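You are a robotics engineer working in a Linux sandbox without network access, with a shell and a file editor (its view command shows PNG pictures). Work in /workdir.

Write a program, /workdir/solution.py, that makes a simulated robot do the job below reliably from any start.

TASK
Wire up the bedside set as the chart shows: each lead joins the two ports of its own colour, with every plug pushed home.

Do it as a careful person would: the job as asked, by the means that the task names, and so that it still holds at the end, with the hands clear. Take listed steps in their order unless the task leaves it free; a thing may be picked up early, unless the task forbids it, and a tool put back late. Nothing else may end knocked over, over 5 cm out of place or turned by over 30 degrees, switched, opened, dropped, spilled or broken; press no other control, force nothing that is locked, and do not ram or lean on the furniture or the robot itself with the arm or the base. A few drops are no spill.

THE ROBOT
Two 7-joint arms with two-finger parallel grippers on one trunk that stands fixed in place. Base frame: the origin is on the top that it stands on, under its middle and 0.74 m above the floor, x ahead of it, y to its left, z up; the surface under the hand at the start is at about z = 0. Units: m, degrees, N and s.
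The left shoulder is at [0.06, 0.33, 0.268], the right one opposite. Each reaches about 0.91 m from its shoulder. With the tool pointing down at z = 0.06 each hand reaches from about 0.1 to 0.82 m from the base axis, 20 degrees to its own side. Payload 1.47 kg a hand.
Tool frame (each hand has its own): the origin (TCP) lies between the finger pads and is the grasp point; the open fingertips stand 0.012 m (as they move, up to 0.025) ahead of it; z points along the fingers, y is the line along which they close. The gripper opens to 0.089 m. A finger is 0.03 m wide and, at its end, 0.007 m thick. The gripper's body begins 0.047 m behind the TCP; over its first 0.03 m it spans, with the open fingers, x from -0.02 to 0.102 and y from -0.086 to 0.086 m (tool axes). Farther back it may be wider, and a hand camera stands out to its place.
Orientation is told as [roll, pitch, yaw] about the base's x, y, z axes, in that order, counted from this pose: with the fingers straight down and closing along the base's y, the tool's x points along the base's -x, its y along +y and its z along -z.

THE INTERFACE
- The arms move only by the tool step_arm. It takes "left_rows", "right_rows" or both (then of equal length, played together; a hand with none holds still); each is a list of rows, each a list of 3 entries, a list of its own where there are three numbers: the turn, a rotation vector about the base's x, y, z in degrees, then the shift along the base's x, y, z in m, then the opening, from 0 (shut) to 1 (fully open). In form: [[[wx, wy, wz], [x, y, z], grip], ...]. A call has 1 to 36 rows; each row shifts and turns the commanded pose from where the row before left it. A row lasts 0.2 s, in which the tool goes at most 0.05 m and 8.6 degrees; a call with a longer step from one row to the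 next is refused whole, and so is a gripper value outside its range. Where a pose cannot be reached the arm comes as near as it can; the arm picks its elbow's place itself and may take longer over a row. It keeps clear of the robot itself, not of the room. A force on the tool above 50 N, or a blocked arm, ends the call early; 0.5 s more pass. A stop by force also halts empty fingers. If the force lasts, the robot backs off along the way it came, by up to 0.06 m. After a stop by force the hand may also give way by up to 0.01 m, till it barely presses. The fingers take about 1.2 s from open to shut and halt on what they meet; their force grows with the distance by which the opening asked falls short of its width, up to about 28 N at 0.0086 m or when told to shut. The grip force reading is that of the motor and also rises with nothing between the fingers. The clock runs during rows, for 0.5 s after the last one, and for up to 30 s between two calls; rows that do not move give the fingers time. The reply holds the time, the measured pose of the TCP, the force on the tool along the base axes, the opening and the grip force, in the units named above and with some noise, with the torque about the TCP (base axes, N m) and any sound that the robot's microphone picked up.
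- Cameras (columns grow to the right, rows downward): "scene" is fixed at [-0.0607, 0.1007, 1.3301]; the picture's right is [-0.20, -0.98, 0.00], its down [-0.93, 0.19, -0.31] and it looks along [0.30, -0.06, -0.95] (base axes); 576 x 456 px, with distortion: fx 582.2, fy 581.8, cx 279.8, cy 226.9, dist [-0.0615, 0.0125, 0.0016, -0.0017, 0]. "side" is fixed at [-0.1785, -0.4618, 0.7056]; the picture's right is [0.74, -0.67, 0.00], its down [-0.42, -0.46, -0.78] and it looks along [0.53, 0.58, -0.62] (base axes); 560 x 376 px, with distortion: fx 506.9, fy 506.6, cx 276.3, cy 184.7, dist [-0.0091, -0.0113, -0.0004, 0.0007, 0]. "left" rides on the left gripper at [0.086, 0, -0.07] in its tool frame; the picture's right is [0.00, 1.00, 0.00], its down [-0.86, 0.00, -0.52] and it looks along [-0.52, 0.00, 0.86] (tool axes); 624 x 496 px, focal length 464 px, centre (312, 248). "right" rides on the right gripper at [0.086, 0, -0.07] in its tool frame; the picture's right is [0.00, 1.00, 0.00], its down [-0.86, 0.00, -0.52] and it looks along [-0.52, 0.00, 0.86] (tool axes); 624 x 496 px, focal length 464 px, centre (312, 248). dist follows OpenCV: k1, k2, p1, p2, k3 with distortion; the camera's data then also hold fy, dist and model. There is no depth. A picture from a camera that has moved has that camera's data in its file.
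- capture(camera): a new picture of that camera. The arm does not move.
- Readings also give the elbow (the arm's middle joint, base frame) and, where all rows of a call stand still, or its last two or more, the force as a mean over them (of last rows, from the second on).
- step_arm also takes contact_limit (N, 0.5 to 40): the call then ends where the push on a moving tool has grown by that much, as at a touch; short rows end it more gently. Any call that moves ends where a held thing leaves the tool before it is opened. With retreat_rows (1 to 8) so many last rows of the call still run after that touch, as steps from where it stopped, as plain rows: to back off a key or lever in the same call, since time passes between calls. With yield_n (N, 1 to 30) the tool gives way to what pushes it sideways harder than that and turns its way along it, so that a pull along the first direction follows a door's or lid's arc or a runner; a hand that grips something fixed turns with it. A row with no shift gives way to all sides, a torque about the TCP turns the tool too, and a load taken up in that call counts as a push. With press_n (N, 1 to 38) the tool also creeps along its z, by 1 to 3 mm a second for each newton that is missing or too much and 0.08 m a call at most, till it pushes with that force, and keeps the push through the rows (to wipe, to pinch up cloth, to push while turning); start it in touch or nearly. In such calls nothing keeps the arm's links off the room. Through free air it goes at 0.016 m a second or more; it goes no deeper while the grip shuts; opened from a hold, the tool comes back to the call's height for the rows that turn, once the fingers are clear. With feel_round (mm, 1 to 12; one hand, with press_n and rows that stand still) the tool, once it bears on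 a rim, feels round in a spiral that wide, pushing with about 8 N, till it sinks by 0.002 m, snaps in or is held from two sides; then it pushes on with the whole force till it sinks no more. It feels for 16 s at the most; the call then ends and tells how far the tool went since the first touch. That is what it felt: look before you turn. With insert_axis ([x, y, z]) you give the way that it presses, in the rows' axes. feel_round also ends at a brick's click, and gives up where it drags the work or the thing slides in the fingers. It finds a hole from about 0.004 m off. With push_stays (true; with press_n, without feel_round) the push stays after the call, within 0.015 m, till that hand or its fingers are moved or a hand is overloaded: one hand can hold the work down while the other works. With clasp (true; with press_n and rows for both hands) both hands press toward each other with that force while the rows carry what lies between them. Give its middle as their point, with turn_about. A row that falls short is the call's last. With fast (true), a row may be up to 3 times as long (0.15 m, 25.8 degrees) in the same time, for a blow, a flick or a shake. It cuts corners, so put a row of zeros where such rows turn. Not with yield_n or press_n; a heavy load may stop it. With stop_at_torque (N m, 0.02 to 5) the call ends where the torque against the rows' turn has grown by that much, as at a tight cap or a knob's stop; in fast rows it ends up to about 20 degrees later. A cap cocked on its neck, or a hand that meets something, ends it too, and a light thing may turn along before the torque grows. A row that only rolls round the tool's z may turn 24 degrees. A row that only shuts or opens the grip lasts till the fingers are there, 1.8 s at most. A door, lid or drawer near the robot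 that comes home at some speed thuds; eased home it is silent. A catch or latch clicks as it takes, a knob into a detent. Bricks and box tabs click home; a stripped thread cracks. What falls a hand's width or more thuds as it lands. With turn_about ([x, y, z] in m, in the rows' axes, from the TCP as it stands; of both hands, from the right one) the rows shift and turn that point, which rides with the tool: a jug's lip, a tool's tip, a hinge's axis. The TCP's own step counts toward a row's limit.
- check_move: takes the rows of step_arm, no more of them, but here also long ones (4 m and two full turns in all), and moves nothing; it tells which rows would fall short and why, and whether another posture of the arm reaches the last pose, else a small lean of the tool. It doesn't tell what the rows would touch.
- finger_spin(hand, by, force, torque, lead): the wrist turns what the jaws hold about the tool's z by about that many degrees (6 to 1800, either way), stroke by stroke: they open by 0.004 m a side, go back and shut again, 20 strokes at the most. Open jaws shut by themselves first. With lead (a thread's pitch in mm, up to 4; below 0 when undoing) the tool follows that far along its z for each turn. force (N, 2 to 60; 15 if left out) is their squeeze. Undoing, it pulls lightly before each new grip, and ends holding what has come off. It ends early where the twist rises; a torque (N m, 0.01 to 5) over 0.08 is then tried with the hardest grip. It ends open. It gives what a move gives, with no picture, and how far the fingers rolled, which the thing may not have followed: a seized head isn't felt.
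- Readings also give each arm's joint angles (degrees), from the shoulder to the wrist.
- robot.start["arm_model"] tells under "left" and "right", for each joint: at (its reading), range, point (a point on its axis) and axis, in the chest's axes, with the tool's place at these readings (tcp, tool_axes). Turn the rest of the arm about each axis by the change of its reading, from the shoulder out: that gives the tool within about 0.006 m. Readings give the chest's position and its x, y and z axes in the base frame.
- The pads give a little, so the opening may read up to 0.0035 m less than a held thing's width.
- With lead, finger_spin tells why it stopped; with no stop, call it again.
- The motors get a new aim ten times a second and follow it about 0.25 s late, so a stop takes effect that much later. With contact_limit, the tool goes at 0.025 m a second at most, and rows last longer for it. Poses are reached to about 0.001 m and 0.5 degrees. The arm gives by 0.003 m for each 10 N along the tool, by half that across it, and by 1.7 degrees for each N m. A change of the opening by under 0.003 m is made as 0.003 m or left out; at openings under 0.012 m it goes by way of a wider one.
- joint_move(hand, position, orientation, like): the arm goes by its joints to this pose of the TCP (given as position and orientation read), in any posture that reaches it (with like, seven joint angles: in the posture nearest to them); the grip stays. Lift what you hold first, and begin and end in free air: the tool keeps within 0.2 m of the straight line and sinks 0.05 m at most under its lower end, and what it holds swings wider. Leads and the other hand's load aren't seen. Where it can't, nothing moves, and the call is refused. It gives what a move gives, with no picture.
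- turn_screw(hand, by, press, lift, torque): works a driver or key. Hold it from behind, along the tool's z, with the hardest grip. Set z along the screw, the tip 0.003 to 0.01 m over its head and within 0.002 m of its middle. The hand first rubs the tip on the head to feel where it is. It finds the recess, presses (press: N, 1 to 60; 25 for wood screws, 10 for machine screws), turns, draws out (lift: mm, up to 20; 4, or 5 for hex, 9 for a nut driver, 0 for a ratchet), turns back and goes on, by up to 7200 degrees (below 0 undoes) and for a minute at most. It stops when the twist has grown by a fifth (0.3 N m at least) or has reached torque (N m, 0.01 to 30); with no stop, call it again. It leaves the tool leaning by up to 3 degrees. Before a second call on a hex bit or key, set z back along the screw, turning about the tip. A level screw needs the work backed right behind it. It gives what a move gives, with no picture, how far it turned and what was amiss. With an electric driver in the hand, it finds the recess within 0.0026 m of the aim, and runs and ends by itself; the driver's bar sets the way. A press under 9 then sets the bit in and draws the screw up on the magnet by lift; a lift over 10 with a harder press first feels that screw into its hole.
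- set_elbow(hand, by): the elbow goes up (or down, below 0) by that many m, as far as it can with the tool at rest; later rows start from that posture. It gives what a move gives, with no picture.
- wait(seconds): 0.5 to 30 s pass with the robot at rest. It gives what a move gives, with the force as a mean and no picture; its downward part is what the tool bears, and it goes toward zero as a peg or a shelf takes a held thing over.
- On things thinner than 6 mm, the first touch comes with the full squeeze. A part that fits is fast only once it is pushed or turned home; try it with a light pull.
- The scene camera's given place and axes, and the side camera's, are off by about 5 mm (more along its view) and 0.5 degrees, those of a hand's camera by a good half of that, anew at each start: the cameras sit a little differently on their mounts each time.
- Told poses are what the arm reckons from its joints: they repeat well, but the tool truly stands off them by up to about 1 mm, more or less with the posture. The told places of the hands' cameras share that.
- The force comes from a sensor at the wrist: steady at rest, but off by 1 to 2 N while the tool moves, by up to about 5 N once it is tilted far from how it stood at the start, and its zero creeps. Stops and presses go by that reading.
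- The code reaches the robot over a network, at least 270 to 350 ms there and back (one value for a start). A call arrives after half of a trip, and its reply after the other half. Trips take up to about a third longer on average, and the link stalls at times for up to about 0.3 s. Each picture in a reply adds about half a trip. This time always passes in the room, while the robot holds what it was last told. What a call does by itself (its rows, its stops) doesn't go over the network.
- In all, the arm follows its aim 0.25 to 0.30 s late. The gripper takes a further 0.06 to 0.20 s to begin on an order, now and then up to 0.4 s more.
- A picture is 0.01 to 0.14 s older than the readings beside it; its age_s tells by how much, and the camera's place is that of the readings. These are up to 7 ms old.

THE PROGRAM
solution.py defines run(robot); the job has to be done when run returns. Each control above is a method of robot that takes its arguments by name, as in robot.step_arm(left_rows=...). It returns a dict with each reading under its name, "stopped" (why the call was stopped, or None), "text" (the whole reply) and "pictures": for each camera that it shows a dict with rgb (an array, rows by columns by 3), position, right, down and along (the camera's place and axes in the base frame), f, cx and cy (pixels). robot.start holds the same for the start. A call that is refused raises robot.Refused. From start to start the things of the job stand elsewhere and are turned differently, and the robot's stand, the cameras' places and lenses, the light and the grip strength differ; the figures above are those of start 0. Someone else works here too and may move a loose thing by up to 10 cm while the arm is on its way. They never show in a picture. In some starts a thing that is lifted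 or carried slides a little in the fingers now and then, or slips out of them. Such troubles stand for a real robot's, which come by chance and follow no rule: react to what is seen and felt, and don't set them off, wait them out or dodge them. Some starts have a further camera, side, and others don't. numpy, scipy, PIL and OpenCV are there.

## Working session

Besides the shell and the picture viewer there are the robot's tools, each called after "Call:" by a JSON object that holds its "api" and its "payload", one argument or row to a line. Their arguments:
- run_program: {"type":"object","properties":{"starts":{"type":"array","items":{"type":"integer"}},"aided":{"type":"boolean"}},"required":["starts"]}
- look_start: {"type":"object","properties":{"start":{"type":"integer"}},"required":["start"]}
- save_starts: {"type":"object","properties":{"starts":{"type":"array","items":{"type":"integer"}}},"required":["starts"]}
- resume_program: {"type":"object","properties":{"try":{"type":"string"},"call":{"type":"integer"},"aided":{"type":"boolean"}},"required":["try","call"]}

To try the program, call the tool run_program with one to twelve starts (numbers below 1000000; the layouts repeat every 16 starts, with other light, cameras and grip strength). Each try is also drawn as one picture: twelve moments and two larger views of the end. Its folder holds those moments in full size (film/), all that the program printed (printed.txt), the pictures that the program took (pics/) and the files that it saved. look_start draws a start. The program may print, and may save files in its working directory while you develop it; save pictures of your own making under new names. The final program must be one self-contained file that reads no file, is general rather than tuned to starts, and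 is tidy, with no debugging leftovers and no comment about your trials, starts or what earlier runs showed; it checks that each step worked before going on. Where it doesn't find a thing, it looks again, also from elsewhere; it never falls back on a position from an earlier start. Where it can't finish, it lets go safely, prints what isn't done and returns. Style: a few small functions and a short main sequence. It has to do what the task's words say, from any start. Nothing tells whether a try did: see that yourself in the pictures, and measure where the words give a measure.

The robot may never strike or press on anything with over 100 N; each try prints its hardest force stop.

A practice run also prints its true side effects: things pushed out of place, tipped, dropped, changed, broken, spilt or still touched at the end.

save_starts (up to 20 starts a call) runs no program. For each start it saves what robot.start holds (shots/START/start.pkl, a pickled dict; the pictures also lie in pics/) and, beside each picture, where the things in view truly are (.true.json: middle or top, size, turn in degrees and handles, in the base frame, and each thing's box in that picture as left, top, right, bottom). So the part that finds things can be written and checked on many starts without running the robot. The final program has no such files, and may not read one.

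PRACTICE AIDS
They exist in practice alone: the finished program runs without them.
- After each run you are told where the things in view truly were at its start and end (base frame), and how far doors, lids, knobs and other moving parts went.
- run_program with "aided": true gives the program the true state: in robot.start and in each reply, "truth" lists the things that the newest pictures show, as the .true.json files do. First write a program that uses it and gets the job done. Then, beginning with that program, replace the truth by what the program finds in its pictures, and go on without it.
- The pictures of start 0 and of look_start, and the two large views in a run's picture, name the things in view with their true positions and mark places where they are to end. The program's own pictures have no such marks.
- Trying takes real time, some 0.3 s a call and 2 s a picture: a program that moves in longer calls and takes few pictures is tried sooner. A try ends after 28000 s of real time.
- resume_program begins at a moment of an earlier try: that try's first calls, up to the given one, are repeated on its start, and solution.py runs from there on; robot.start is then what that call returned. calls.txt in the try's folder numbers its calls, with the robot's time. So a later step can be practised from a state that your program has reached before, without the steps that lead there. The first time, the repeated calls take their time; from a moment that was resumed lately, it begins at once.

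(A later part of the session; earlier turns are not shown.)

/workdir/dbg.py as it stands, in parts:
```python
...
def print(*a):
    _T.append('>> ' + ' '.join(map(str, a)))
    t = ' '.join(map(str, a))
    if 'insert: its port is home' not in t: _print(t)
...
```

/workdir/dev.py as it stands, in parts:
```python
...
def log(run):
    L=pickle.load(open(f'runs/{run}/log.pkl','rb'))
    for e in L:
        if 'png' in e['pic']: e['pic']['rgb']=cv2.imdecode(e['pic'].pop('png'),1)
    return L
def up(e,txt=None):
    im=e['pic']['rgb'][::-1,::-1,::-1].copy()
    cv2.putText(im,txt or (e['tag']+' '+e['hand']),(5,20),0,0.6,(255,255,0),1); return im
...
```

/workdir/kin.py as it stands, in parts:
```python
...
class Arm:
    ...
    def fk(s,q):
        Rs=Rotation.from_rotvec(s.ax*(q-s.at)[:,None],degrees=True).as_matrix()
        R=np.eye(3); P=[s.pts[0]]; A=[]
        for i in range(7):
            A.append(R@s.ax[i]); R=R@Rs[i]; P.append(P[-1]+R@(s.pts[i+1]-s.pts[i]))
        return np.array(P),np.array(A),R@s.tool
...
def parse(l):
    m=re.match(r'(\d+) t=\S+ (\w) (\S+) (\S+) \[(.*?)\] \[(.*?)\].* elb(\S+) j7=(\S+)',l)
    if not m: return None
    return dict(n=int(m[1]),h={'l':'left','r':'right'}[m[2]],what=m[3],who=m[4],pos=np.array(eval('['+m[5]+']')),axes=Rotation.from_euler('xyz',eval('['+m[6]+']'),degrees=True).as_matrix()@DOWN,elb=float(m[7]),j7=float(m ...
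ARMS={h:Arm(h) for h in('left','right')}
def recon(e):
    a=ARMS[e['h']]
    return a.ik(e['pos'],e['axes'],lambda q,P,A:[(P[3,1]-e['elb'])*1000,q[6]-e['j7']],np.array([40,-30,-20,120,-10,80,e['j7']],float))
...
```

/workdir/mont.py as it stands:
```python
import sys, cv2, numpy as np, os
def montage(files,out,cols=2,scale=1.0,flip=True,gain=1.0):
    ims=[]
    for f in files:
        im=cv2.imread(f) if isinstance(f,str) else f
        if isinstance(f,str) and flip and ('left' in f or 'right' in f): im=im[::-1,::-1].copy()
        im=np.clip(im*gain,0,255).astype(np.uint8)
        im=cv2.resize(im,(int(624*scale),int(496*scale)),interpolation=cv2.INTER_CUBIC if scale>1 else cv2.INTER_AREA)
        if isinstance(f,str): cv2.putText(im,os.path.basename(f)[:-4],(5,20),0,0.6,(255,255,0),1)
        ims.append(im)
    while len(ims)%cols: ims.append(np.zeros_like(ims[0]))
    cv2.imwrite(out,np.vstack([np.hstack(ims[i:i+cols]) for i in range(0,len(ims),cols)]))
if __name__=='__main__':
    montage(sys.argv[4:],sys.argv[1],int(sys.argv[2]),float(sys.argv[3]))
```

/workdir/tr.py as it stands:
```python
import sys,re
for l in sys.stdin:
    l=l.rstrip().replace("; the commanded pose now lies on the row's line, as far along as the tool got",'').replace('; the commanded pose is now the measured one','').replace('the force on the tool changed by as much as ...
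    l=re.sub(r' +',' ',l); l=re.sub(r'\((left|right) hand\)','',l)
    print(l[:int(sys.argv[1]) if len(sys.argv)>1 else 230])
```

View /workdir/v/wall2.png

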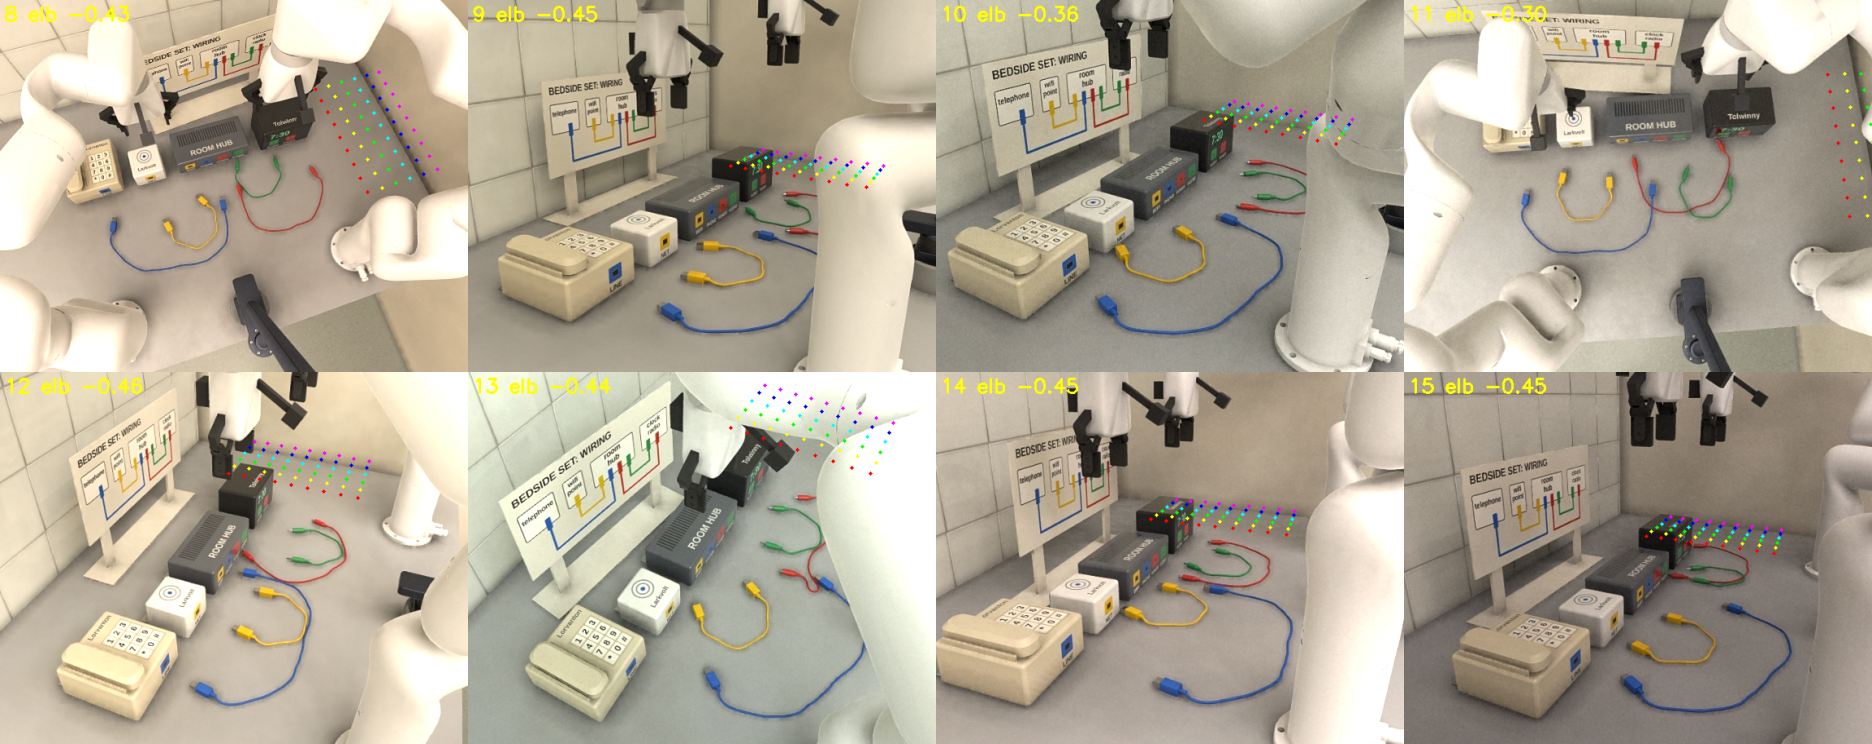

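```bash
cd /workdir && cat > k2.py <<'E'
from kin import *
np.set_printoptions(precision=3,suppress=True,linewidth=200)
def follow(a,q,pos,axes,W=np.ones(7)):
    for it in range(60):
        P,A,T=a.fk(q)
        e=np.r_[pos-P[-1],Rotation.from_matrix(axes@T.T).as_rotvec()]
        m=max(np.linalg.norm(e[:3])/0.01,np.linalg.norm(e[3:])/0.05,1)
        J=np.vstack([np.cross(A,P[-1]-P[:7]).T,A.T])
        q=q+np.degrees(W*(np.linalg.pinv(J*W)@(e/m)))
        if np.linalg.norm(e)<1e-4: break
    return q
last={}
k=0
for l in open('runs/012_start39/trace.txt'):
    e=parse(l)
    if not e or e['n']>125: continue
    q,c=recon(e); a=ARMS[e['h']]
    if e['what']=='step_' and e['h'] in last and np.linalg.norm(last[e['h']][1]-e['pos'])>0.012:
        p=follow(a,last[e['h']][0],e['pos'],e['axes'])
        print(e['n'],e['h'][0],e['who'][:14],e['pos'],q.round(0),'elb',e['elb'],'pred',a.fk(p)[0][3,1].round(3),'dq',(q-last[e['h']][0]).round(0),'err',(q-p).round(0))
    elif e['what']!='step_' and ('aim' in e['who'] or 'set' in e['what']): print(e['n'],e['what'],e['h'][0],e['pos'],q.round(0),e['elb'])
    last[e['h']]=(q,e['pos'])
E
python3 k2.py
```

```text
24 joint l [0.304 0.149 0.16 ] [  59.  -37.  -22.  161.  -22.   48. -148.] 0.459
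27 set_e l [0.304 0.149 0.16 ] [  48.  -35.  -11.  162.  -12.   46. -155.] 0.432
28 l take<work_on [0.308 0.148 0.129] [  48.  -30.  -12.  164.  -13.   39. -155.] elb 0.414 pred 0.414 dq [-0.  5. -1.  2. -1. -8.  0.] err [ 0. -0. -0.  0.  0. -0. -0.]
29 l take<work_on [0.308 0.148 0.082] [  48.  -21.  -13.  167.  -15.   26. -154.] elb 0.379 pred 0.378 dq [ -0.  10.  -1.   3.  -2. -12.   1.] err [ 0. -0. -0.  0.  0.  0. -0.]
30 l take<work_on [0.308 0.149 0.035] [  46.   -8.  -12.  168.  -17.   12. -152.] elb 0.331 pred 0.331 dq [ -2.  13.   1.   1.  -2. -14.   2.] err [-1.  0.  1.  0.  0. -0. -0.]
34 l lift<work_on [0.303 0.149 0.078] [  47.  -21.  -12.  168.  -15.   25. -153.] elb 0.379 pred 0.38 dq [  1. -14.   1.  -0.   3.  15.  -2.] err [-1.  0.  1.  0.  1. -0. -0.]
36 l bring_to_port< [0.292 0.11  0.078] [  46.  -16.   -1.  163.  -13.   27. -123.] elb 0.351 pred 0.351 dq [-1.  6. 11. -5.  3.  2. 29.] err [-0.  0.  0. -0. -0.  0.  0.]
38 l bring_to_port< [0.33  0.11  0.057] [  45.   -6.   -5.  159.  -15.   21. -126.] elb 0.317 pred 0.316 dq [-1. 10. -4. -5. -2. -6. -3.] err [ 1.  0. -2. -0. -0.  0.  0.]
42 l withdraw<work_ [0.35  0.11  0.097] [  42.  -10.   -4.  153.   -9.   33. -134.] elb 0.331 pred 0.331 dq [-0. -8.  1. -1.  2.  8. -2.] err [-1. -0.  1.  0.  0. -0. -0.]
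43 l withdraw<work_ [0.34 0.11 0.15] [  44.  -19.   -4.  151.   -8.   44. -134.] elb 0.363 pred 0.362 dq [ 2. -9.  0. -2.  1. 11. -0.] err [ 1. -0. -1.  0. -0.  0.  0.]
52 joint l [0.291 0.002 0.16 ] [  56.  -10.    2.  141.  -10.   47. -108.] 0.328
55 l take<work_on [ 0.293 -0.001  0.13 ] [  56.   -6.    1.  142.  -11.   41. -109.] elb 0.311 pred 0.311 dq [ 0.  4. -0.  2. -1. -6. -1.] err [ 0.  0. -0. -0. -0.  0.  0.]
56 l take<work_on [ 0.293 -0.001  0.082] [  63.    1.   -6.  145.  -13.   32. -107.] elb 0.283 pred 0.283 dq [ 7.  7. -8.  2. -2. -9.  2.] err [ 7. -0. -7.  0.  0. -0. -0.]
57 l take<work_on [ 0.294 -0.001  0.035] [-126.   -8.  182.  145.  -18.   24. -102.] elb 0.252 pred 0.248 dq [-190.   -9.  189.    1.   -5.   -8.    5.] err [-190.  -17.  189.   -0.   -3.    0.    2.]
61 l lift<work_on [ 0.287 -0.     0.078] [  64.    1.   -6.  145.  -14.   31. -106.] elb 0.283 pred 0.283 dq [ 9. -9. -7.  0.  5.  9. -4.] err [ 8. -0. -8.  0.  0. -0. -0.]
65 l bring_to_port< [ 0.331 -0.009  0.058] [  51.    8.    2.  140.  -15.   27. -114.] elb 0.255 pred 0.256 dq [ 180.   11. -185.   -4.   -1.   -3.   -4.] err [ 182.   17. -182.    0.    1.   -0.   -1.]
66 l push<plug_in [ 0.343 -0.009  0.057] [-129.  -10.  180.  139.  -14.   27. -116.] elb 0.251 pred 0.251 dq [-180.  -18.  179.   -1.    1.   -0.   -2.] err [-179.  -19.  179.    0.    0.   -0.   -0.]
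69 l withdraw<work_ [ 0.352 -0.009  0.098] [  48.    5.    3.  136.  -10.   35. -121.] elb 0.27 pred 0.27 dq [ 179.   16. -179.   -1.    2.    6.   -2.] err [ 179.   10. -179.   -0.   -0.    0.    0.]
70 l withdraw<work_ [ 0.342 -0.009  0.15 ] [  47.   -2.    5.  134.   -8.   44. -122.] elb 0.296 pred 0.296 dq [-1. -7.  2. -2.  2.  9. -1.] err [-1.  0.  1. -0.  0.  0. -0.]
80 joint r [ 0.287 -0.059  0.16 ] [  71.  -23.  -19.  152.  -17.   45. -134.] -0.401
83 r take<work_on [ 0.293 -0.058  0.13 ] [  71.  -18.  -21.  154.  -17.   38. -134.] elb -0.378 pred -0.378 dq [ 0.  5. -2.  2. -0. -7. -0.] err [ 0.  0. -0. -0. -0.  0.  0.]
84 r take<work_on [ 0.293 -0.059  0.082] [  71.  -10.  -21.  156.  -17.   27. -134.] elb -0.337 pred -0.338 dq [ -0.   9.  -1.   3.   0. -11.  -0.] err [-1.  0.  1. -0.  0. -0. -0.]
85 r take<work_on [ 0.293 -0.058  0.035] [  69.    1.  -19.  157.  -14.   16. -136.] elb -0.287 pred -0.287 dq [ -2.  10.   2.   1.   3. -11.  -2.] err [-3. -0.  3.  0.  0.  0. -0.]
89 r lift<work_on [ 0.287 -0.058  0.078] [  70.  -10.  -20.  157.  -17.   26. -133.] elb -0.336 pred -0.337 dq [ -1. -12.   1.  -0.  -3.  12.   3.] err [-1.  0.  1. -0.  0. -0. -0.]
93 r bring_to_port< [ 0.332 -0.059  0.058] [  77.    0.  -31.  151.  -14.   24. -122.] elb -0.29 pred -0.29 dq [ 10.   8. -15.  -4.   4.  -5.  -8.] err [ 12.   0. -12.   0.   0.  -0.  -0.]
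94 r push<plug_in [ 0.344 -0.059  0.057] [  64.    2.  -19.  150.  -12.   24. -124.] elb -0.284 pred -0.282 dq [-13.   1.  12.  -2.   1.  -0.  -2.] err [-12.  -0.  12.  -0.  -1.   0.   1.]
95 r push<plug_in [ 0.356 -0.06   0.058] [  61.    4.  -17.  147.   -9.   25. -129.] elb -0.278 pred -0.277 dq [-3.  2.  2. -2.  3.  2. -5.] err [-2. -0.  2. -0. -0.  0.  0.]
97 r withdraw<work_ [ 0.353 -0.06   0.097] [  61.   -3.  -17.  146.  -11.   33. -128.] elb -0.309 pred -0.31 dq [-3. -7.  3. -1. -2.  8.  1.] err [-3.  0.  3.  0.  0. -0. -0.]
98 r withdraw<work_ [ 0.343 -0.06   0.15 ] [  62.  -12.  -16.  144.  -12.   43. -126.] elb -0.348 pred -0.348 dq [ 1. -9.  1. -2. -1. 11.  2.] err [ 1. -0. -1. -0. -0.  0.  0.]
107 joint r [ 0.294 -0.265  0.16 ] [  48.  -63.  -36.  169.  -35.   64. -168.] -0.53
110 set_e r [ 0.293 -0.265  0.16 ] [  41.  -59.  -29.  170.  -27.   60. -174.] -0.498
111 r take<work_on [ 0.295 -0.265  0.13 ] [  45.  -57.  -37.  173.  -36.   55. -169.] elb -0.51 pred -0.487 dq [ 4.  2. -9.  3. -9. -5.  5.] err [ 5. -3. -6. -1. -6.  3.  4.]
112 set_e r [ 0.296 -0.265  0.13 ] [  38.  -54.  -30.  173.  -28.   52. -175.] -0.479
113 r take<work_on [ 0.296 -0.264  0.082] [  42.  -44.  -41.  176.  -41.   40. -169.] elb -0.473 pred -0.452 dq [  4.   9. -11.   3. -12. -12.   5.] err [ 5. -2. -7. -1. -7.  3.  5.]
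114 r take<work_on [ 0.296 -0.265  0.035] [  51.  -29.  -58.  176.  -58.   24. -159.] elb -0.451 pred -0.421 dq [ 10.  15. -17.  -0. -18. -15.  10.] err [  9.  -4. -12.  -1. -11.   5.   7.]
118 r lift<work_on [ 0.291 -0.265  0.078] [  47.  -49.  -49.  177.  -50.   44. -163.] elb -0.503 pred -0.504 dq [ -5. -24.  10.   1.   9.  23.  -5.] err [-0.  0.  0.  0.  0. -0. -0.]
122 r bring_to_port< [ 0.333 -0.274  0.057] [  48.  -26.  -48.  171.  -47.   27. -136.] elb -0.429 pred -0.429 dq [  6.  18.  -7.  -6.  -1. -14.  -0.] err [-0.  0.  0.  0.  0. -0. -0.]
124 r push<plug_in [ 0.358 -0.275  0.057] [  56.  -20.  -53.  165.  -38.   28. -142.] elb -0.413 pred -0.413 dq [ 7.  4. -4. -5.  8.  2. -5.] err [ 0. -0. -0. -0. -0.  0.  0.]
```

```bash
cd /workdir && grep -E '^(##|>>)' runs/012_start34/trace.txt | grep -vE 'lying|shift|inspect|bring|take True' | python3 tr.py 170 | sed -n 2,80p; python3 - <<'E'
from dev import *
from mont import montage
L=log('012_start34')
print([e['tag'] for e in L if int(e['tag'].split()[0])>200][:40])
E
```

```text
## next_pick [Plug(blue [0.3732,0.2933] h-14 m0.75 c28 ->0.29) Grasp(left insert [0.3664,0.295] h-14 sk0 le-8 cost0.0)]
## aim_again [Plug(blue [0.3735,0.295] h-14 m0.88 c10 ->0.29) Grasp(left insert [0.3667,0.2967] h-14 sk0 le-8 cost0.0)]
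## inhand blue -0.0002
>> blue plug, left hand, insert: its port is home
## next_pick [Plug(yellow [0.357,0.1707] h-28 m0.76 c28 ->0.16) Grasp(left insert [0.3508,0.174] h-28 sk0 le-8 cost0.1)]
## aim_again [Plug(yellow [0.3568,0.1722] h-28 m0.87 c10 ->0.16) Grasp(left insert [0.3507,0.1755] h-28 sk0 le-8 cost0.1)]
## inhand yellow 0.0001
>> yellow plug, left hand, insert: its port is home
## next_pick [Plug(green [0.3916,-0.2317] h34 m0.64 c28 ->-0.22) Grasp(right insert [0.3858,-0.2356] h34 sk-8 le-8 cost0.3)]
## aim_again [Plug(green [0.3934,-0.2315] h33 m0.81 c10 ->-0.22) Grasp(right insert [0.3875,-0.2353] h33 sk-8 le-8 cost0.3)]
## inhand green 0.0024
>> green plug, right hand, insert: its port is home
## next_pick [Plug(green [0.345,-0.1174] h2 m0.78 c6 ->-0.11) Grasp(right insert [0.338,-0.1176] h2 sk0 le-8 cost0.2)]
## aim_again [Plug(green [0.3441,-0.1125] h-0 m0.73 c12 ->-0.11) Grasp(right insert [0.3371,-0.1125] h-0 sk0 le-8 cost0.2)]
## inhand green 0.0025
>> green plug, right hand, insert: its port is home
## next_pick [Plug(yellow [0.3212,0.043] h-13 m0.76 c28 ->0.04) Grasp(left insert [0.3144,0.0446] h-13 sk0 le-8 cost0.2)]
## aim_again [Plug(yellow [0.3218,0.0449] h-13 m0.87 c11 ->0.04) Grasp(left insert [0.315,0.0465] h-13 sk0 le-8 cost0.2)]
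## inhand yellow -0.0007
>> yellow plug, left hand, insert: its port is home
## next_pick [Plug(blue [0.3704,-0.028] h-0 m0.83 c28 ->-0.01) Grasp(right insert [0.3634,-0.028] h-0 sk0 le-8 cost0.2)]
## aim_again [Plug(blue [0.3693,-0.025] h-0 m0.87 c9 ->-0.01) Grasp(right insert [0.3623,-0.025] h-0 sk0 le-8 cost0.2)]
## inhand blue 0.0011
>> blue plug, right hand, insert: its port is home
## next_pick [Plug(red [0.4201,-0.3781] h1 m0.70 c28 ->-0.28) Grasp(right carry [0.4041,-0.3784] h1 sk0 le-8 cost1.7)]
## aim_again [Plug(red [0.423,-0.3769] h1 m0.80 c13 ->-0.28) Grasp(right carry [0.407,-0.3773] h1 sk0 le-8 cost1.7)]
## free_spot [[0.3403,-0.2793,0.0063] -0.2131]
>> red plug, right hand, carry: its port is empty
## next_pick [Plug(red [0.3501,-0.276] h26 m0.68 c28 ->-0.28) Grasp(right insert [0.3438,-0.2791] h26 sk-8 le-8 cost0.3)]
## aim_again [Plug(red [0.3523,-0.2759] h25 m0.82 c10 ->-0.28) Grasp(right insert [0.346,-0.2788] h25 sk-8 le-8 cost0.3)]
## inhand red 0.0023
>> red plug, right hand, insert: its port is home
## next_pick [Plug(red [0.44,-0.1733] h-19 m0.70 c28 ->-0.06) Grasp(right drag [0.3733,-0.1466] h-23 sk0 le0 cost2.8)]
## aim_again [Plug(red [0.4417,-0.1717] h-19 m0.78 c17 ->-0.06) Grasp(right drag [0.3746,-0.1448] h-23 sk0 le0 cost2.8)]
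## free_spot [[0.2732,-0.0558,0.002] -4.5623]
>> red plug, right hand, drag: its port is empty
## next_pick [Plug(red [0.4058,-0.1394] h-48 m0.81 c25 ->-0.06) Grasp(left drag [0.3724,-0.1047] h-39 sk8 le0 cost2.8)]
## aim_again [Plug(red [0.4074,-0.1398] h-48 m0.81 c12 ->-0.06) Grasp(left drag [0.3689,-0.1016] h-37 sk0 le0 cost2.6)]
## free_spot [[0.3112,-0.0525,0.002] 10.2264]
>> red plug, left hand, drag: its port is empty
>> red plug pushed again: its port is loose
>> red plug pushed again: its port is home
## next_pick [Plug(green [0.2466,-0.1227] h-175 m0.60 c13 ->-0.11) Grasp(right drag [0.2821,-0.1175] h-169 sk0 le0 cost2.3)]
## aim_again [Plug(green [0.2501,-0.1229] h-175 m0.73 c12 ->-0.11) Grasp(right drag [0.2853,-0.1178] h-169 sk0 le0 cost2.3)]
## free_spot [[0.3205,-0.0819,0.002] 6.4977]
>> green plug, right hand, drag: its port is empty
## next_pick [Plug(red [0.3645,-0.0436] h-1 m0.69 c26 ->-0.06) Grasp(right insert [0.3575,-0.0435] h-1 sk0 le-8 cost0.2)]
## aim_again [Plug(red [0.364,-0.0408] h-0 m0.78 c9 ->-0.06) Grasp(right insert [0.357,-0.0407] h-0 sk0 le-8 cost0.2)]
## inhand red 0.0004
>> red plug, right hand, insert: its port is home
## next_pick [Plug(green [0.3195,-0.1349] h-66 m0.60 c8 ->-0.11) Grasp(right insert [0.3167,-0.1285] h-66 sk0 le-8 cost4.8)]
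## aim_again [Plug(green [0.3214,-0.1339] h-67 m0.75 c7 ->-0.11) Grasp(right insert [0.3186,-0.1275] h-67 sk0 le-8 cost1.2)]
## inhand green -0.0049
## free_spot [[0.3589,-0.1197,0.0063] -0.2131]
>> green plug, right hand, insert: its port is empty
## next_pick [Plug(green [0.3577,-0.1245] h-52 m0.60 c8 ->-0.11) Grasp(left insert [0.3534,-0.119] h-52 sk0 le-8 cost0.2)]
## aim_again [Plug(green [0.3604,-0.1247] h-52 m0.77 c7 ->-0.11) Grasp(left insert [0.356,-0.1192] h-52 sk0 le-8 cost0.2)]
## inhand green 0.0011
>> green plug, left hand, insert: its port is home
>> All eight plugs are home.
['209 look_over', '210 look_over', '213 aim_again', '225 bring_to_port', '234 inspect', '237 look_over', '238 look_over', '241 aim_again', '258 look_over', '259 look_over', '262 aim_again', '281 inspect', '292 inspect', '294 inspect', '305 inspect', '307 inspect', '310 look_over', '311 look_over', '314 aim_again', '332 look_over', '333 look_over', '336 aim_again', '347 bring_to_port', '356 inspect', '359 look_over', '360 look_over', '363 aim_again', '374 bring_to_port', '384 look_over', '385 look_over', '388 aim_again', '399 bring_to_port', '409 inspect', '411 inspect', '413 inspect', '415 inspect', '417 inspect', '419 inspect', '422 inspect', '424 inspect']
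```

```bash
cd /workdir && python3 - <<'E'
from dev import *
from mont import montage
L=log('012_start34')
print([e['tag']+e['hand'][0] for e in L if 'look_over' in e['tag']])
first=[e for e in L if 'look_over' in e['tag'] and e['hand']=='right'][0]
pick=[first]+[e for e in L if int(e['tag'].split()[0]) in (237,238,241,258,259,262,310,311) and (e['hand']=='right' or 'aim' in e['tag'])]
montage([up(e) for e in pick],'v/a.png',3,1.0,gain=1.2)
E
```

```text
['21 look_overl', '22 look_overr', '49 look_overl', '50 look_overr', '76 look_overl', '77 look_overr', '104 look_overl', '105 look_overr', '131 look_overl', '132 look_overr', '158 look_overl', '159 look_overr', '185 look_overl', '186 look_overr', '209 look_overl', '210 look_overr', '237 look_overl', '238 look_overr', '258 look_overl', '259 look_overr', '310 look_overl', '311 look_overr', '332 look_overl', '333 look_overr', '359 look_overl', '360 look_overr', '384 look_overl', '385 look_overr']
```

View /workdir/v/a.png

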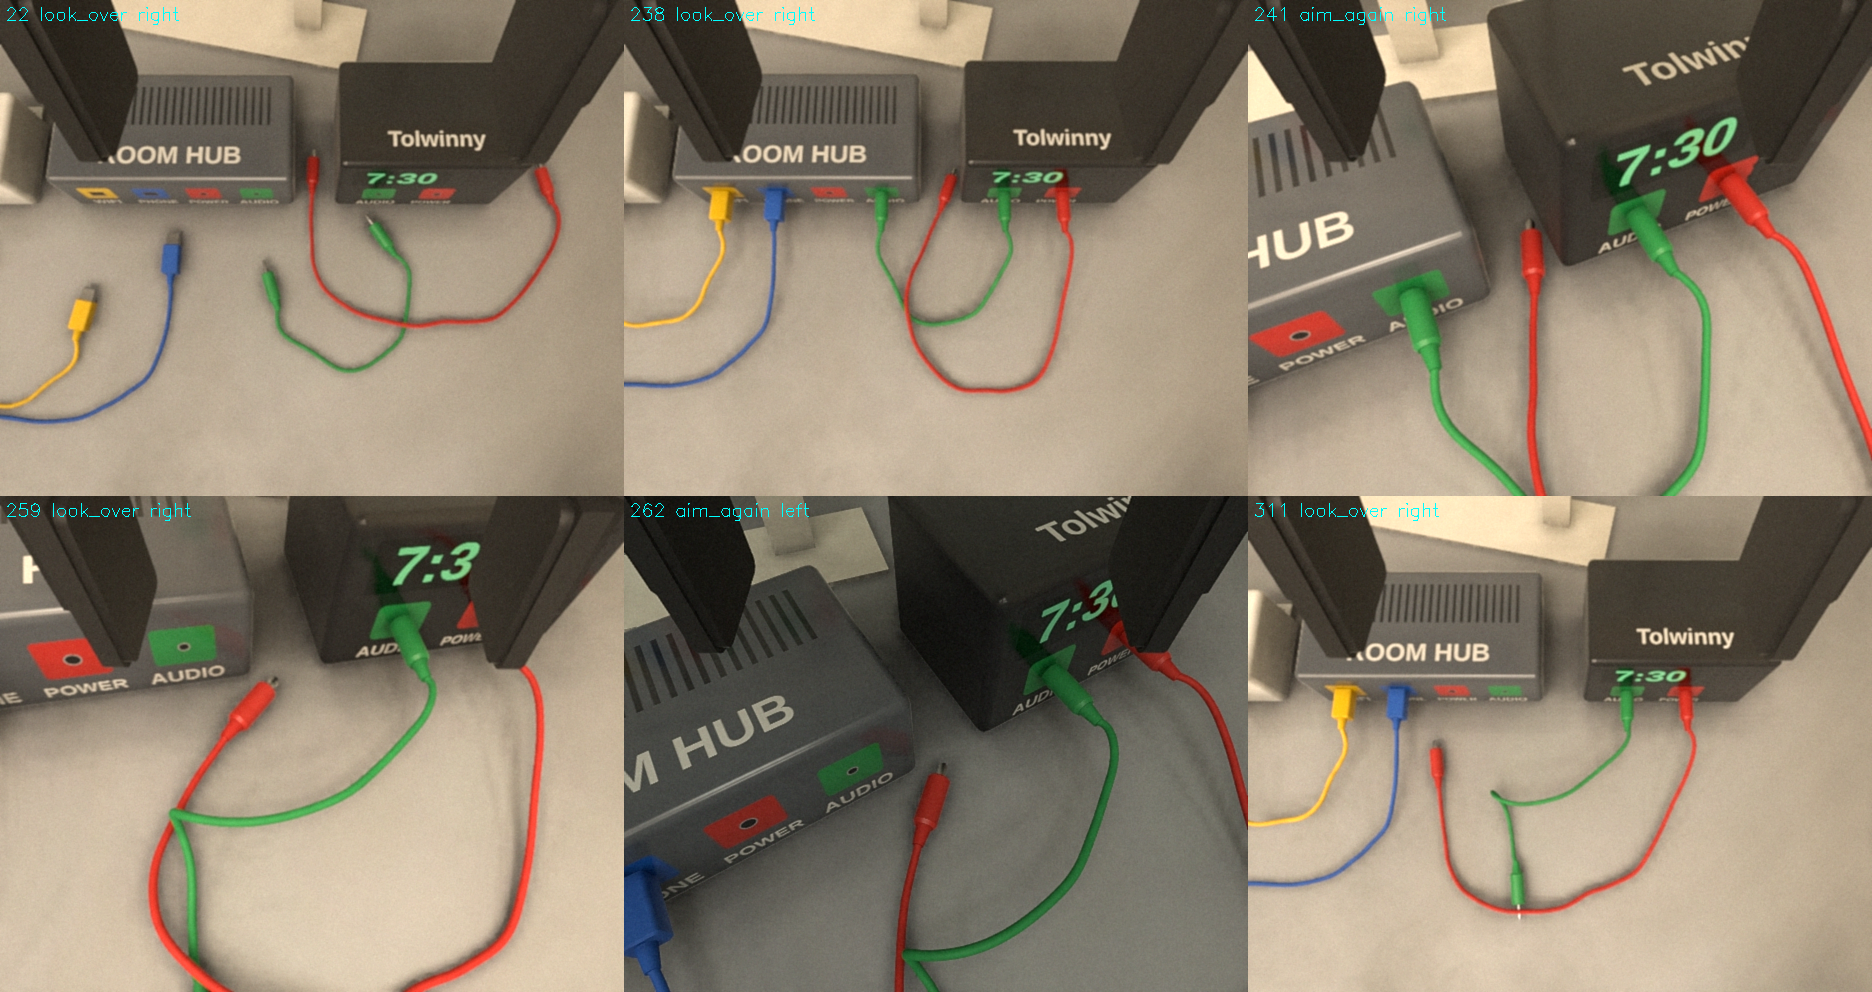

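```bash
cd /workdir && grep -nE 'push<|inspect |^>>' runs/012_start47/trace.txt | grep -v travel | grep -v "TOUCH\|force on the tool changed" | sed -E 's/ elb.* j7=\S+//; s/the (left|right) tool went since the first touch//' | python3 tr.py 250 | sed -n 1,62p
```

```text
39:40 t=77 r step_ push<plug_in [0.4012,-0.0617,0.0554] [1.6,-5.7,2.] F[-0.2,-1.3,0.5] w0.0116 [': [0.0056, -0.0014, -0.0005]', 'row 10 : it sank and bears again, or is held from two sides']
45:## inspect -0.0032
46:>> red plug, right hand, insert: its port is loose
48:## inspect -0.0032
53:53 t=113 r step_ push<push_again [0.3993,-0.0609,0.0607] [0.3,-7.3,0.6] F[-12.3,0.9,2.6] w0.0116 [': [0.0014, -0.0011, 0.0044]']
59:## inspect -0.0031
60:>> red plug pushed again: its port is loose
62:## inspect -0.0032
67:66 t=149 r step_ push<push_again [0.3999,-0.0603,0.0607] [0.,-7.2,0.3] F[-14.4,-1.5,3.9] w0.0116 [': [0.0016, -0.0004, 0.0047]']
73:## inspect -0.0036
74:>> red plug pushed again: its port is loose
76:## inspect -0.0036
81:79 t=186 r step_ push<push_again [0.3996,-0.0605,0.0601] [0.,-7.,0.9] F[-11.,3.5,-3.3] w0.0116 [': [0.002, -0.0009, 0.0042]']
87:## inspect -0.0035
88:>> red plug pushed again: its port is loose
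90:## inspect -0.0035
95:92 t=222 r step_ push<push_again [0.3997,-0.0622,0.0597] [3.9,-6.9,0.3] F[-4.8,5.6,-9.6] w0.0116 [': [0.0016, -0.0024, 0.0033]']
101:## inspect -0.003
102:>> red plug pushed again: its port is loose
104:## inspect -0.0029
109:105 t=259 r step_ push<push_again [0.4004,-0.0605,0.058] [-0.3,-6.8,0.8] F[-9.9,3.,-5.9] w0.0116 [': [0.0014, -0.0006, 0.002]']
115:## inspect -0.0032
116:>> red plug pushed again: its port is loose
118:## inspect -0.0032
123:118 t=295 r step_ push<push_again [0.3998,-0.0603,0.0599] [0.3,-7.2,0.3] F[-6.9,0.9,-3.] w0.0116 [': [0.0017, -0.0005, 0.0037]']
129:## inspect -0.0034
130:>> red plug pushed again: its port is loose
132:## inspect -0.0035
137:131 t=323 r step_ push<push_again [0.4046,-0.062,0.0566] [2.2,-5.9,2.] F[-0.8,-1.5,0.3] w0.0116 [': [0.0065, -0.0021, 0.0004]', 'heard: snap', 'row 10 : it sank and bears again, or is held from two sides']
143:## inspect 0.0011
144:>> red plug pushed again: its port is home
170:159 t=374 r step_ push<plug_in [0.405,-0.2803,0.0545] [1.4,-7.,0.4] F[-1.9,-1.9,-0.5] w0.0123 [': [0.009, -0.0012, -0.0005]', 'heard: snap', 'row 10 : it sank and bears again, or is held from two sides']
176:## inspect 0.0009
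177:>> red plug, right hand, insert: its port is home
202:187 t=422 r step_ push<plug_in [0.4065,-0.225,0.0572] [-0.5,-4.9,0.3] F[-1.1,0.1,0.3] w0.0116 [': [0.014, -0.0001, 0.0004]', 'heard: snap', 'row 10 : it sank and bears again, or is held from two sides']
208:## inspect 0.0016
209:>> green plug, right hand, insert: its port is home
232:213 t=463 l step_ push<plug_in [0.3936,0.1601,0.0564] [-0.2,-8.1,0.1] F[-1.8,-0.3,0.1] w0.016
233:214 t=467 l step_ push<plug_in [0.4051,0.1603,0.0569] [0.4,-6.5,-0.4] F[-1.3,-0.5,-1.3] w0.016 [': [0.0099, -0.0001, 0.0006]', 'heard: snap', 'row 10 : it sank and bears again, or is held from two sides']
239:## inspect 0.0019
240:>> yellow plug, left hand, insert: its port is home
263:240 t=508 l step_ push<plug_in [0.3925,0.0408,0.0567] [0.1,-8.,-0.1] F[0.,-0.4,-0.7] w0.016
264:241 t=512 l step_ push<plug_in [0.4045,0.0401,0.0572] [0.8,-6.8,-0.6] F[-0.4,0.3,-0.3] w0.016 [': [0.0092, 0.0, 0.0005]', 'heard: snap', 'row 10 : it sank and bears again, or is held from two sides']
270:## inspect 0.0026
271:>> yellow plug, left hand, insert: its port is home
294:268 t=557 r step_ push<plug_in [0.4043,-0.1103,0.0572] [-0.6,-6.3,0.6] F[-0.4,-0.3,-0.2] w0.0116 [': [0.0154, -0.001, 0.0011]', 'heard: snap', 'row 10 : it sank and bears again, or is held from two sides']
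300:## inspect 0.0009
301:>> green plug, right hand, insert: its port is home
324:296 t=601 l step_ push<plug_in [0.393,0.2945,0.0562] [0.2,-7.9,-0.2] F[-1.,1.,-2.3] w0.016
325:297 t=605 l step_ push<plug_in [0.4049,0.295,0.0559] [-0.1,-7.,-0.6] F[-1.9,1.,-1.7] w0.016 [': [0.0103, 0.0002, -0.0002]', 'heard: snap', 'row 10 : it sank and bears again, or is held from two sides']
331:## inspect 0.0018
332:>> blue plug, left hand, insert: its port is home
355:325 t=654 r step_ push<plug_in [0.4033,-0.01,0.0568] [-0.6,-6.4,0.6] F[-1.6,-0.8,0.4] w0.016 [': [0.0099, 0.0, 0.0007]', 'heard: snap', 'row 10 : it sank and bears again, or is held from two sides']
361:## inspect 0.0014
362:>> blue plug, right hand, insert: its port is home
364:## inspect 0.0011
366:## inspect 0.0018
368:## inspect 0.001
370:## inspect 0.001
372:## inspect 0.0013
375:## inspect 0.0025
377:## inspect 0.0018
```

```bash
cd /workdir && for s in 43 33; do echo == $s; grep -E '^(## (next_pick|aim_again|free|take F)|>>)' runs/012_start$s/trace.txt | grep -v 'aim_again.*insert' | python3 tr.py 150 | sed 's/^## //'; done
```

```text
== 43
next_pick [Plug(yellow [0.3428,0.3038] h-16 m0.75 c28 ->0.26) Grasp(left insert [0.3361,0.3058] h-16 sk0 le-8 cost0.0)]
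>> yellow plug, left hand, insert: its port is home
next_pick [Plug(red [0.3722,0.1118] h8 m0.70 c28 ->0.04) Grasp(left insert [0.3653,0.1107] h8 sk0 le-8 cost0.1)]
>> red plug, left hand, insert: its port is home
next_pick [Plug(yellow [0.3434,0.149] h0 m0.78 c22 ->0.14) Grasp(left insert [0.3364,0.149] h0 sk0 le-8 cost0.1)]
>> yellow plug, left hand, insert: its port is home
next_pick [Plug(green [0.334,-0.0204] h-24 m0.64 c28 ->-0.01) Grasp(right insert [0.3276,-0.0175] h-24 sk0 le-8 cost0.2)]
>> green plug, right hand, insert: its port is home
next_pick [Plug(blue [0.2924,0.4015] h-11 m0.74 c28 ->0.40) Grasp(left insert [0.2855,0.4028] h-11 sk16 le-8 cost0.4)]
>> blue plug, left hand, insert: its port is home
next_pick [Plug(blue [0.3267,0.0384] h-15 m0.77 c28 ->0.09) Grasp(left drag [0.2535,0.0626] h-29 sk0 le0 cost2.9)]
aim_again [Plug(blue [0.3276,0.0375] h-14 m0.82 c12 ->0.09) Grasp(left drag [0.2535,0.0612] h-28 sk0 le0 cost2.9)]
free_spot [[0.22,0.1048,0.002] -13.9805]
>> blue plug, left hand, drag: its port is empty
next_pick [Plug(red [0.402,-0.1204] h4 m0.70 c28 ->-0.18) Grasp(right insert [0.395,-0.1208] h4 sk0 le-8 cost0.1)]
>> red plug, right hand, insert: its port is home
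next_pick [Plug(green [0.3026,-0.1393] h-28 m0.28 c28 ->-0.12) Grasp(right drag [0.2667,-0.1216] h-50 sk0 le0 cost2.4)]
aim_again [Plug(green [0.3043,-0.1404] h-28 m0.47 c14 ->-0.12) Grasp(right drag [0.265,-0.1174] h-62 sk0 le0 cost2.5)]
free_spot [[0.233,-0.0743,0.002] -33.4345]
>> green plug, right hand, drag: its port is empty
next_pick [Plug(blue [0.286,0.0183] h-35 m0.79 c28 ->0.09) Grasp(right drag [0.2511,0.0416] h-38 sk0 le0 cost3.2)]
aim_again [Plug(blue [0.2859,0.0185] h-36 m0.86 c12 ->0.09) Grasp(right drag [0.2514,0.0425] h-37 sk0 le0 cost3.2)]
free_spot [[0.2356,0.0995,0.002] -0.8148]
>> blue plug, right hand, drag: its port is empty
next_pick [Plug(blue [0.2761,0.0982] h-0 m0.78 c28 ->0.09) Grasp(left insert [0.2691,0.0983] h-0 sk0 le-8 cost0.2)]
>> blue plug, left hand, insert: its port is home
next_pick [Plug(green [0.2994,-0.0766] h10 m0.63 c28 ->-0.12) Grasp(left drag [0.2644,-0.084] h6 sk0 le0 cost3.3)]
aim_again [Plug(green [0.3001,-0.0761] h10 m0.68 c28 ->-0.12) Grasp(left drag [0.2651,-0.0831] h1 sk0 le0 cost3.3)]
free_spot [[0.2356,-0.089,0.002] 1.2482]
>> green plug, left hand, drag: its port is empty
next_pick [Plug(green [0.2503,-0.0835] h-32 m0.65 c28 ->-0.12) Grasp(right carry [0.2368,-0.0749] h-32 sk-8 le0 cost3.1)]
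aim_again [Plug(green [0.2508,-0.0838] h-33 m0.73 c28 ->-0.12) Grasp(right carry [0.2374,-0.0752] h-33 sk-8 le0 cost3.0)]
free_spot [[0.3326,-0.1054,0.0063] 0.2468]
>> green plug, right hand, carry: its port is empty
next_pick [Plug(green [0.3411,-0.1] h35 m0.67 c28 ->-0.12) Grasp(right insert [0.3354,-0.1041] h35 sk0 le-8 cost0.2)]
>> green plug, right hand, insert: its port is home
>> All eight plugs are home.
== 33
next_pick [Plug(red [0.3708,-0.3762] h4 m0.71 c28 ->-0.28) Grasp(right insert [0.3638,-0.3767] h4 sk-8 le-8 cost0.2)]
>> red plug, right hand, insert: its port is home
next_pick [Plug(blue [0.3493,-0.0117] h8 m0.81 c28 ->-0.01) Grasp(right insert [0.3424,-0.0127] h8 sk0 le-8 cost0.2)]
>> blue plug, right hand, insert: its port is home
next_pick [Plug(yellow [0.3844,0.1765] h-39 m0.77 c28 ->0.16) Grasp(left insert [0.3789,0.1808] h-39 sk8 le-8 cost0.3)]
>> yellow plug, left hand, insert: its port is home
next_pick [Plug(blue [0.3029,0.3066] h-6 m0.73 c28 ->0.29) Grasp(left insert [0.2959,0.3073] h-6 sk0 le-8 cost0.0)]
>> blue plug, left hand, insert: its port is home
next_pick [Plug(yellow [0.3282,0.0458] h-9 m0.77 c21 ->0.04) Grasp(left insert [0.3213,0.047] h-9 sk0 le-8 cost0.2)]
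>> yellow plug, left hand, insert: its port is home
next_pick [Plug(green [0.3356,-0.2273] h47 m0.70 c28 ->-0.22) Grasp(right insert [0.3308,-0.2324] h47 sk-16 le-8 cost0.6)]
>> green plug, right hand, insert: its port is home
next_pick [Plug(red [0.4112,-0.1441] h-14 m0.69 c28 ->-0.06) Grasp(right insert [0.4044,-0.1425] h-14 sk8 le-8 cost0.4)]
>> red plug, right hand, insert: its port is home
next_pick [Plug(green [0.258,-0.0725] h67 m0.67 c28 ->-0.11) Grasp(left insert [0.2553,-0.0789] h67 sk0 le-8 cost3.6)]
aim_again [Plug(green [0.2608,-0.0719] h69 m0.79 c11 ->-0.11) Grasp(left drag [0.2448,-0.1032] h65 sk0 le0 cost3.8)]
free_spot [[0.1911,-0.2551,0.002] -4.7555]
>> green plug, left hand, drag: its port is empty
next_pick [Plug(green [0.2308,-0.2246] h36 m0.66 c28 ->-0.11) Grasp(right carry [0.2252,-0.2287] h36 sk0 le0 cost1.6)]
aim_again [Plug(green [0.2308,-0.2246] h36 m0.66 c28 ->-0.11) None]
>> green plug, right hand, no hold: its port is empty
next_pick [Plug(green [0.2318,-0.2239] h35 m0.68 c28 ->-0.11) Grasp(right carry [0.2187,-0.2331] h35 sk0 le0 cost2.7)]
aim_again [Plug(green [0.2318,-0.2239] h35 m0.68 c28 ->-0.11) None]
>> green plug, right hand, no hold: its port is empty
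next_pick [Plug(green [0.4345,-0.2248] h1 m0.66 c28 ->-0.11) Grasp(right drag [0.3765,-0.2323] h10 sk0 le0 cost2.5)]
aim_again [Plug(green [0.4265,-0.2217] h2 m0.70 c16 ->-0.11) Grasp(right drag [0.3745,-0.2301] h6 sk0 le0 cost2.5)]
>> green plug, right hand, drag: its port is empty
next_pick [Plug(green [0.2328,-0.2233] h31 m0.63 c28 ->-0.11) Grasp(left insert [0.2268,-0.2269] h31 sk16 le-8 cost3.1)]
>> green plug, left hand, insert: its port is home
>> All eight plugs are home.
```

```bash
cd /workdir && python3 - <<'E'
from dev import *
from mont import montage
L=log('012_start43')
R=[e for e in L if 'look_over' in e['tag'] and e['hand']=='right']
print(len(R))
montage([up(e) for e in [R[0]]+R[2:13]],'v/a.png',4,0.75,gain=1.2)
E
```

```text
13
```

View /workdir/v/a.png

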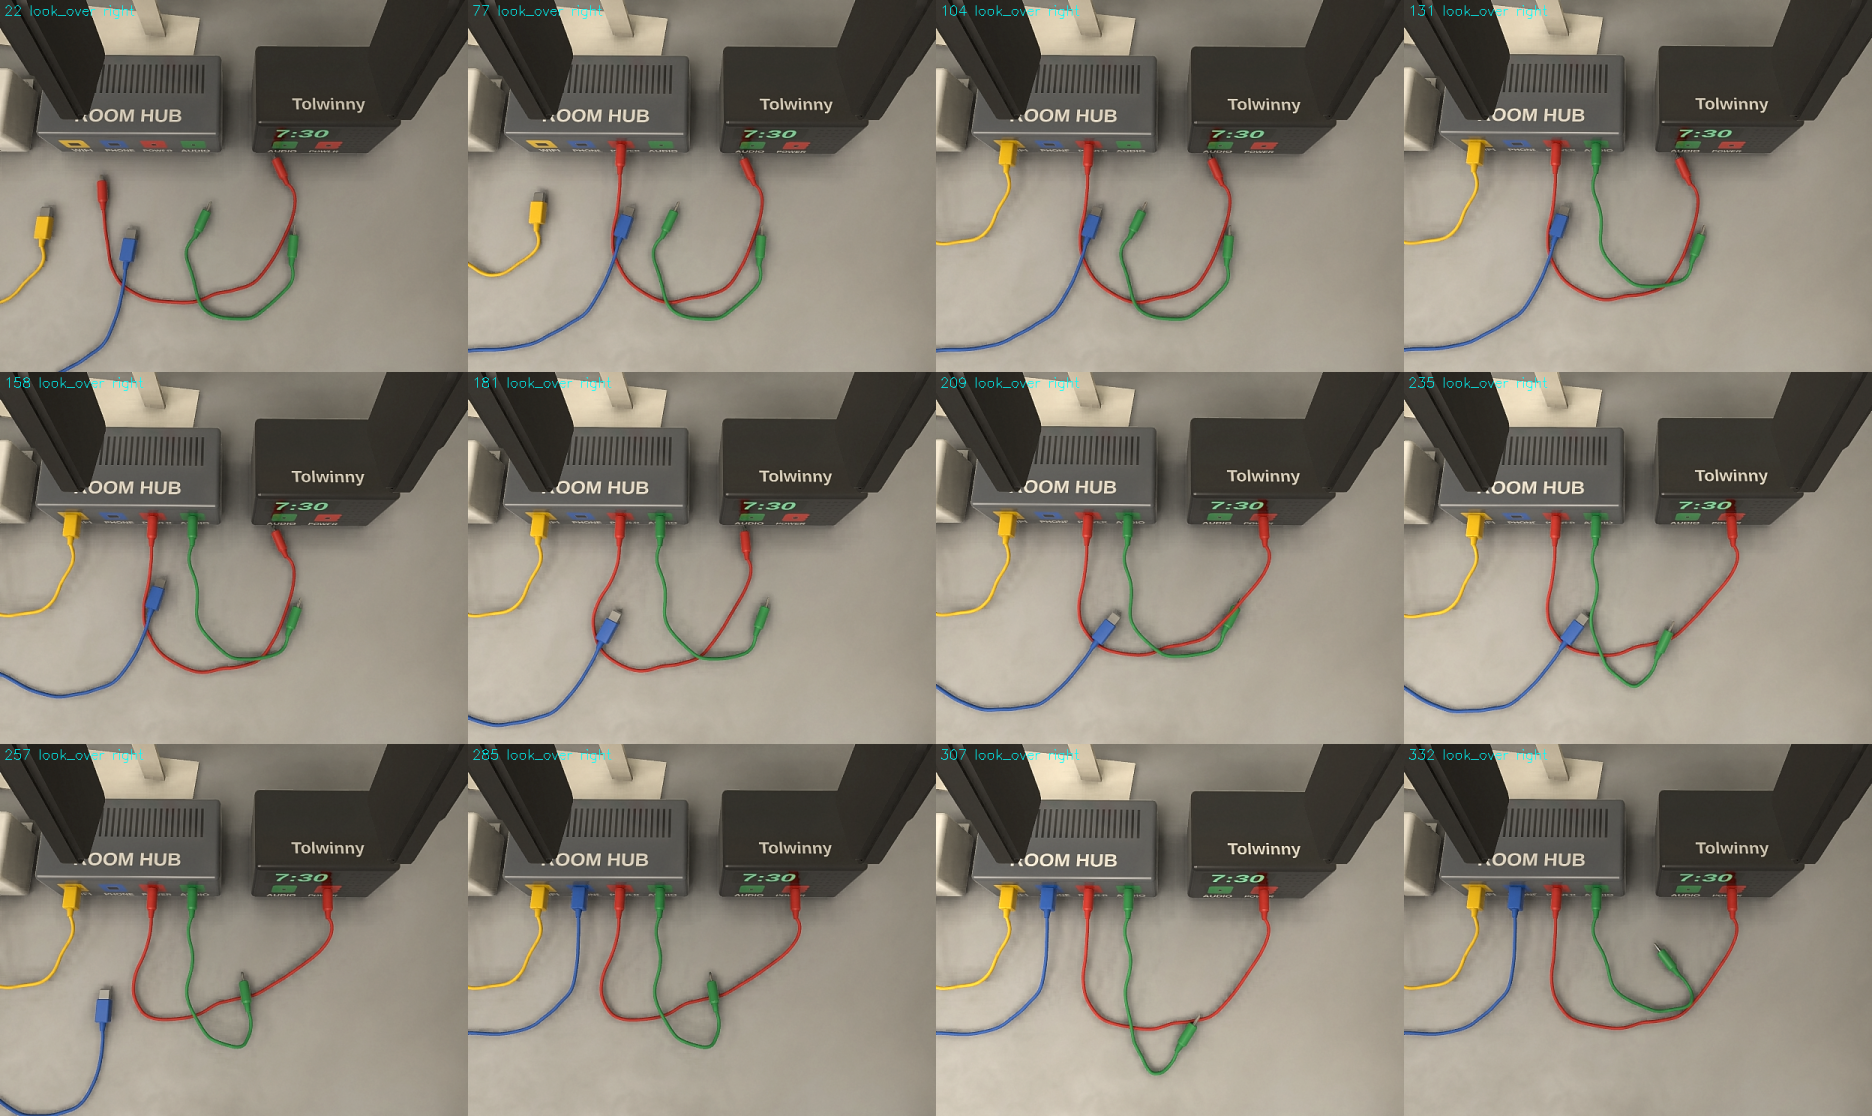

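```bash
cd /workdir && sed -n 30,40p runs/012_start47/trace.txt | python3 tr.py 200; sed -n 38,42p runs/012_start47/calls.txt; cp solution.py sol_v1.py; cat > solution.py <<'E'
import numpy as np
def show(tag,r,h='right'):
    print(tag,r[h+'_position'],r[h+'_orientation'],r[h+'_ft_force'],r[h+'_wrist_torque'],r[h+'_grip_width'],[x[:120] for x in r['text'].split('\n') if not x.startswith(('left','right','chest','t:','hardest','stops so'))])
def run(robot):
    show('start',robot.start)
    Z=[[[0,0,0],[0,0,0],0]]
    for n in (20,28,36):
        r=robot.step_arm(right_rows=Z*10,press_n=n,insert_axis=[1,0,0]); show(f'press{n}',r)
        if 'snap' in r['text']: break
E
```

```text
## take True
33 t=52 r step_ lift<work_on [0.3874,-0.1429,0.0772] [0.3,-8.,8.1] F[-0.1,-0.4,0.2] w0.0123 elb-0.326 j7=-148
34 t=55 r step_ bring_to_port<plug_in [0.3513,-0.1432,0.0773] [0.3,-8.,8.1] F[0.1,-0.3,0.5] w0.0123 elb-0.347 j7=-142
35 t=57 r step_ bring_to_port<plug_in [0.3457,-0.1006,0.0778] [-0.1,-7.8,4.1] F[0.,-0.4,0.5] w0.0123 elb-0.325 j7=-132
36 t=60 r step_ bring_to_port<plug_in [0.3411,-0.0591,0.077] [-0.3,-7.9,0.4] F[0.,-0.3,0.6] w0.0123 elb-0.301 j7=-124
## inhand red 0.0021
38 t=63 r step_ bring_to_port<plug_in [0.3832,-0.0599,0.0562] [-0.3,-7.9,0.4] F[-0.2,-0.2,0.5] w0.0123 elb-0.269 j7=-130
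## bring_to_port True
39 t=65 r step_ push<plug_in [0.3931,-0.0602,0.0559] [-0.5,-7.8,0.2] F[-0.2,-1.8,0.9] w0.012 elb-0.266 j7=-131 ["row 5 : TOUCH"]
40 t=77 r step_ push<plug_in [0.4012,-0.0617,0.0554] [1.6,-5.7,2.] F[-0.2,-1.3,0.5] w0.0116 elb-0.266 j7=-141 ['the right tool went since the first touch: [0.0056, -0.0014, -0.0005]', 'row 10 : it san
41 t=78 r step_ grip<withdraw [0.4012,-0.0618,0.0553] [1.7,-5.8,2.1] F[-0.1,-0.1,0.6] w0.0216 elb-0.266 j7=-141
38 63.1 s step_arm
39 65.1 s step_arm
40 76.9 s step_arm
41 78.3 s step_arm
42 79.8 s step_arm
```

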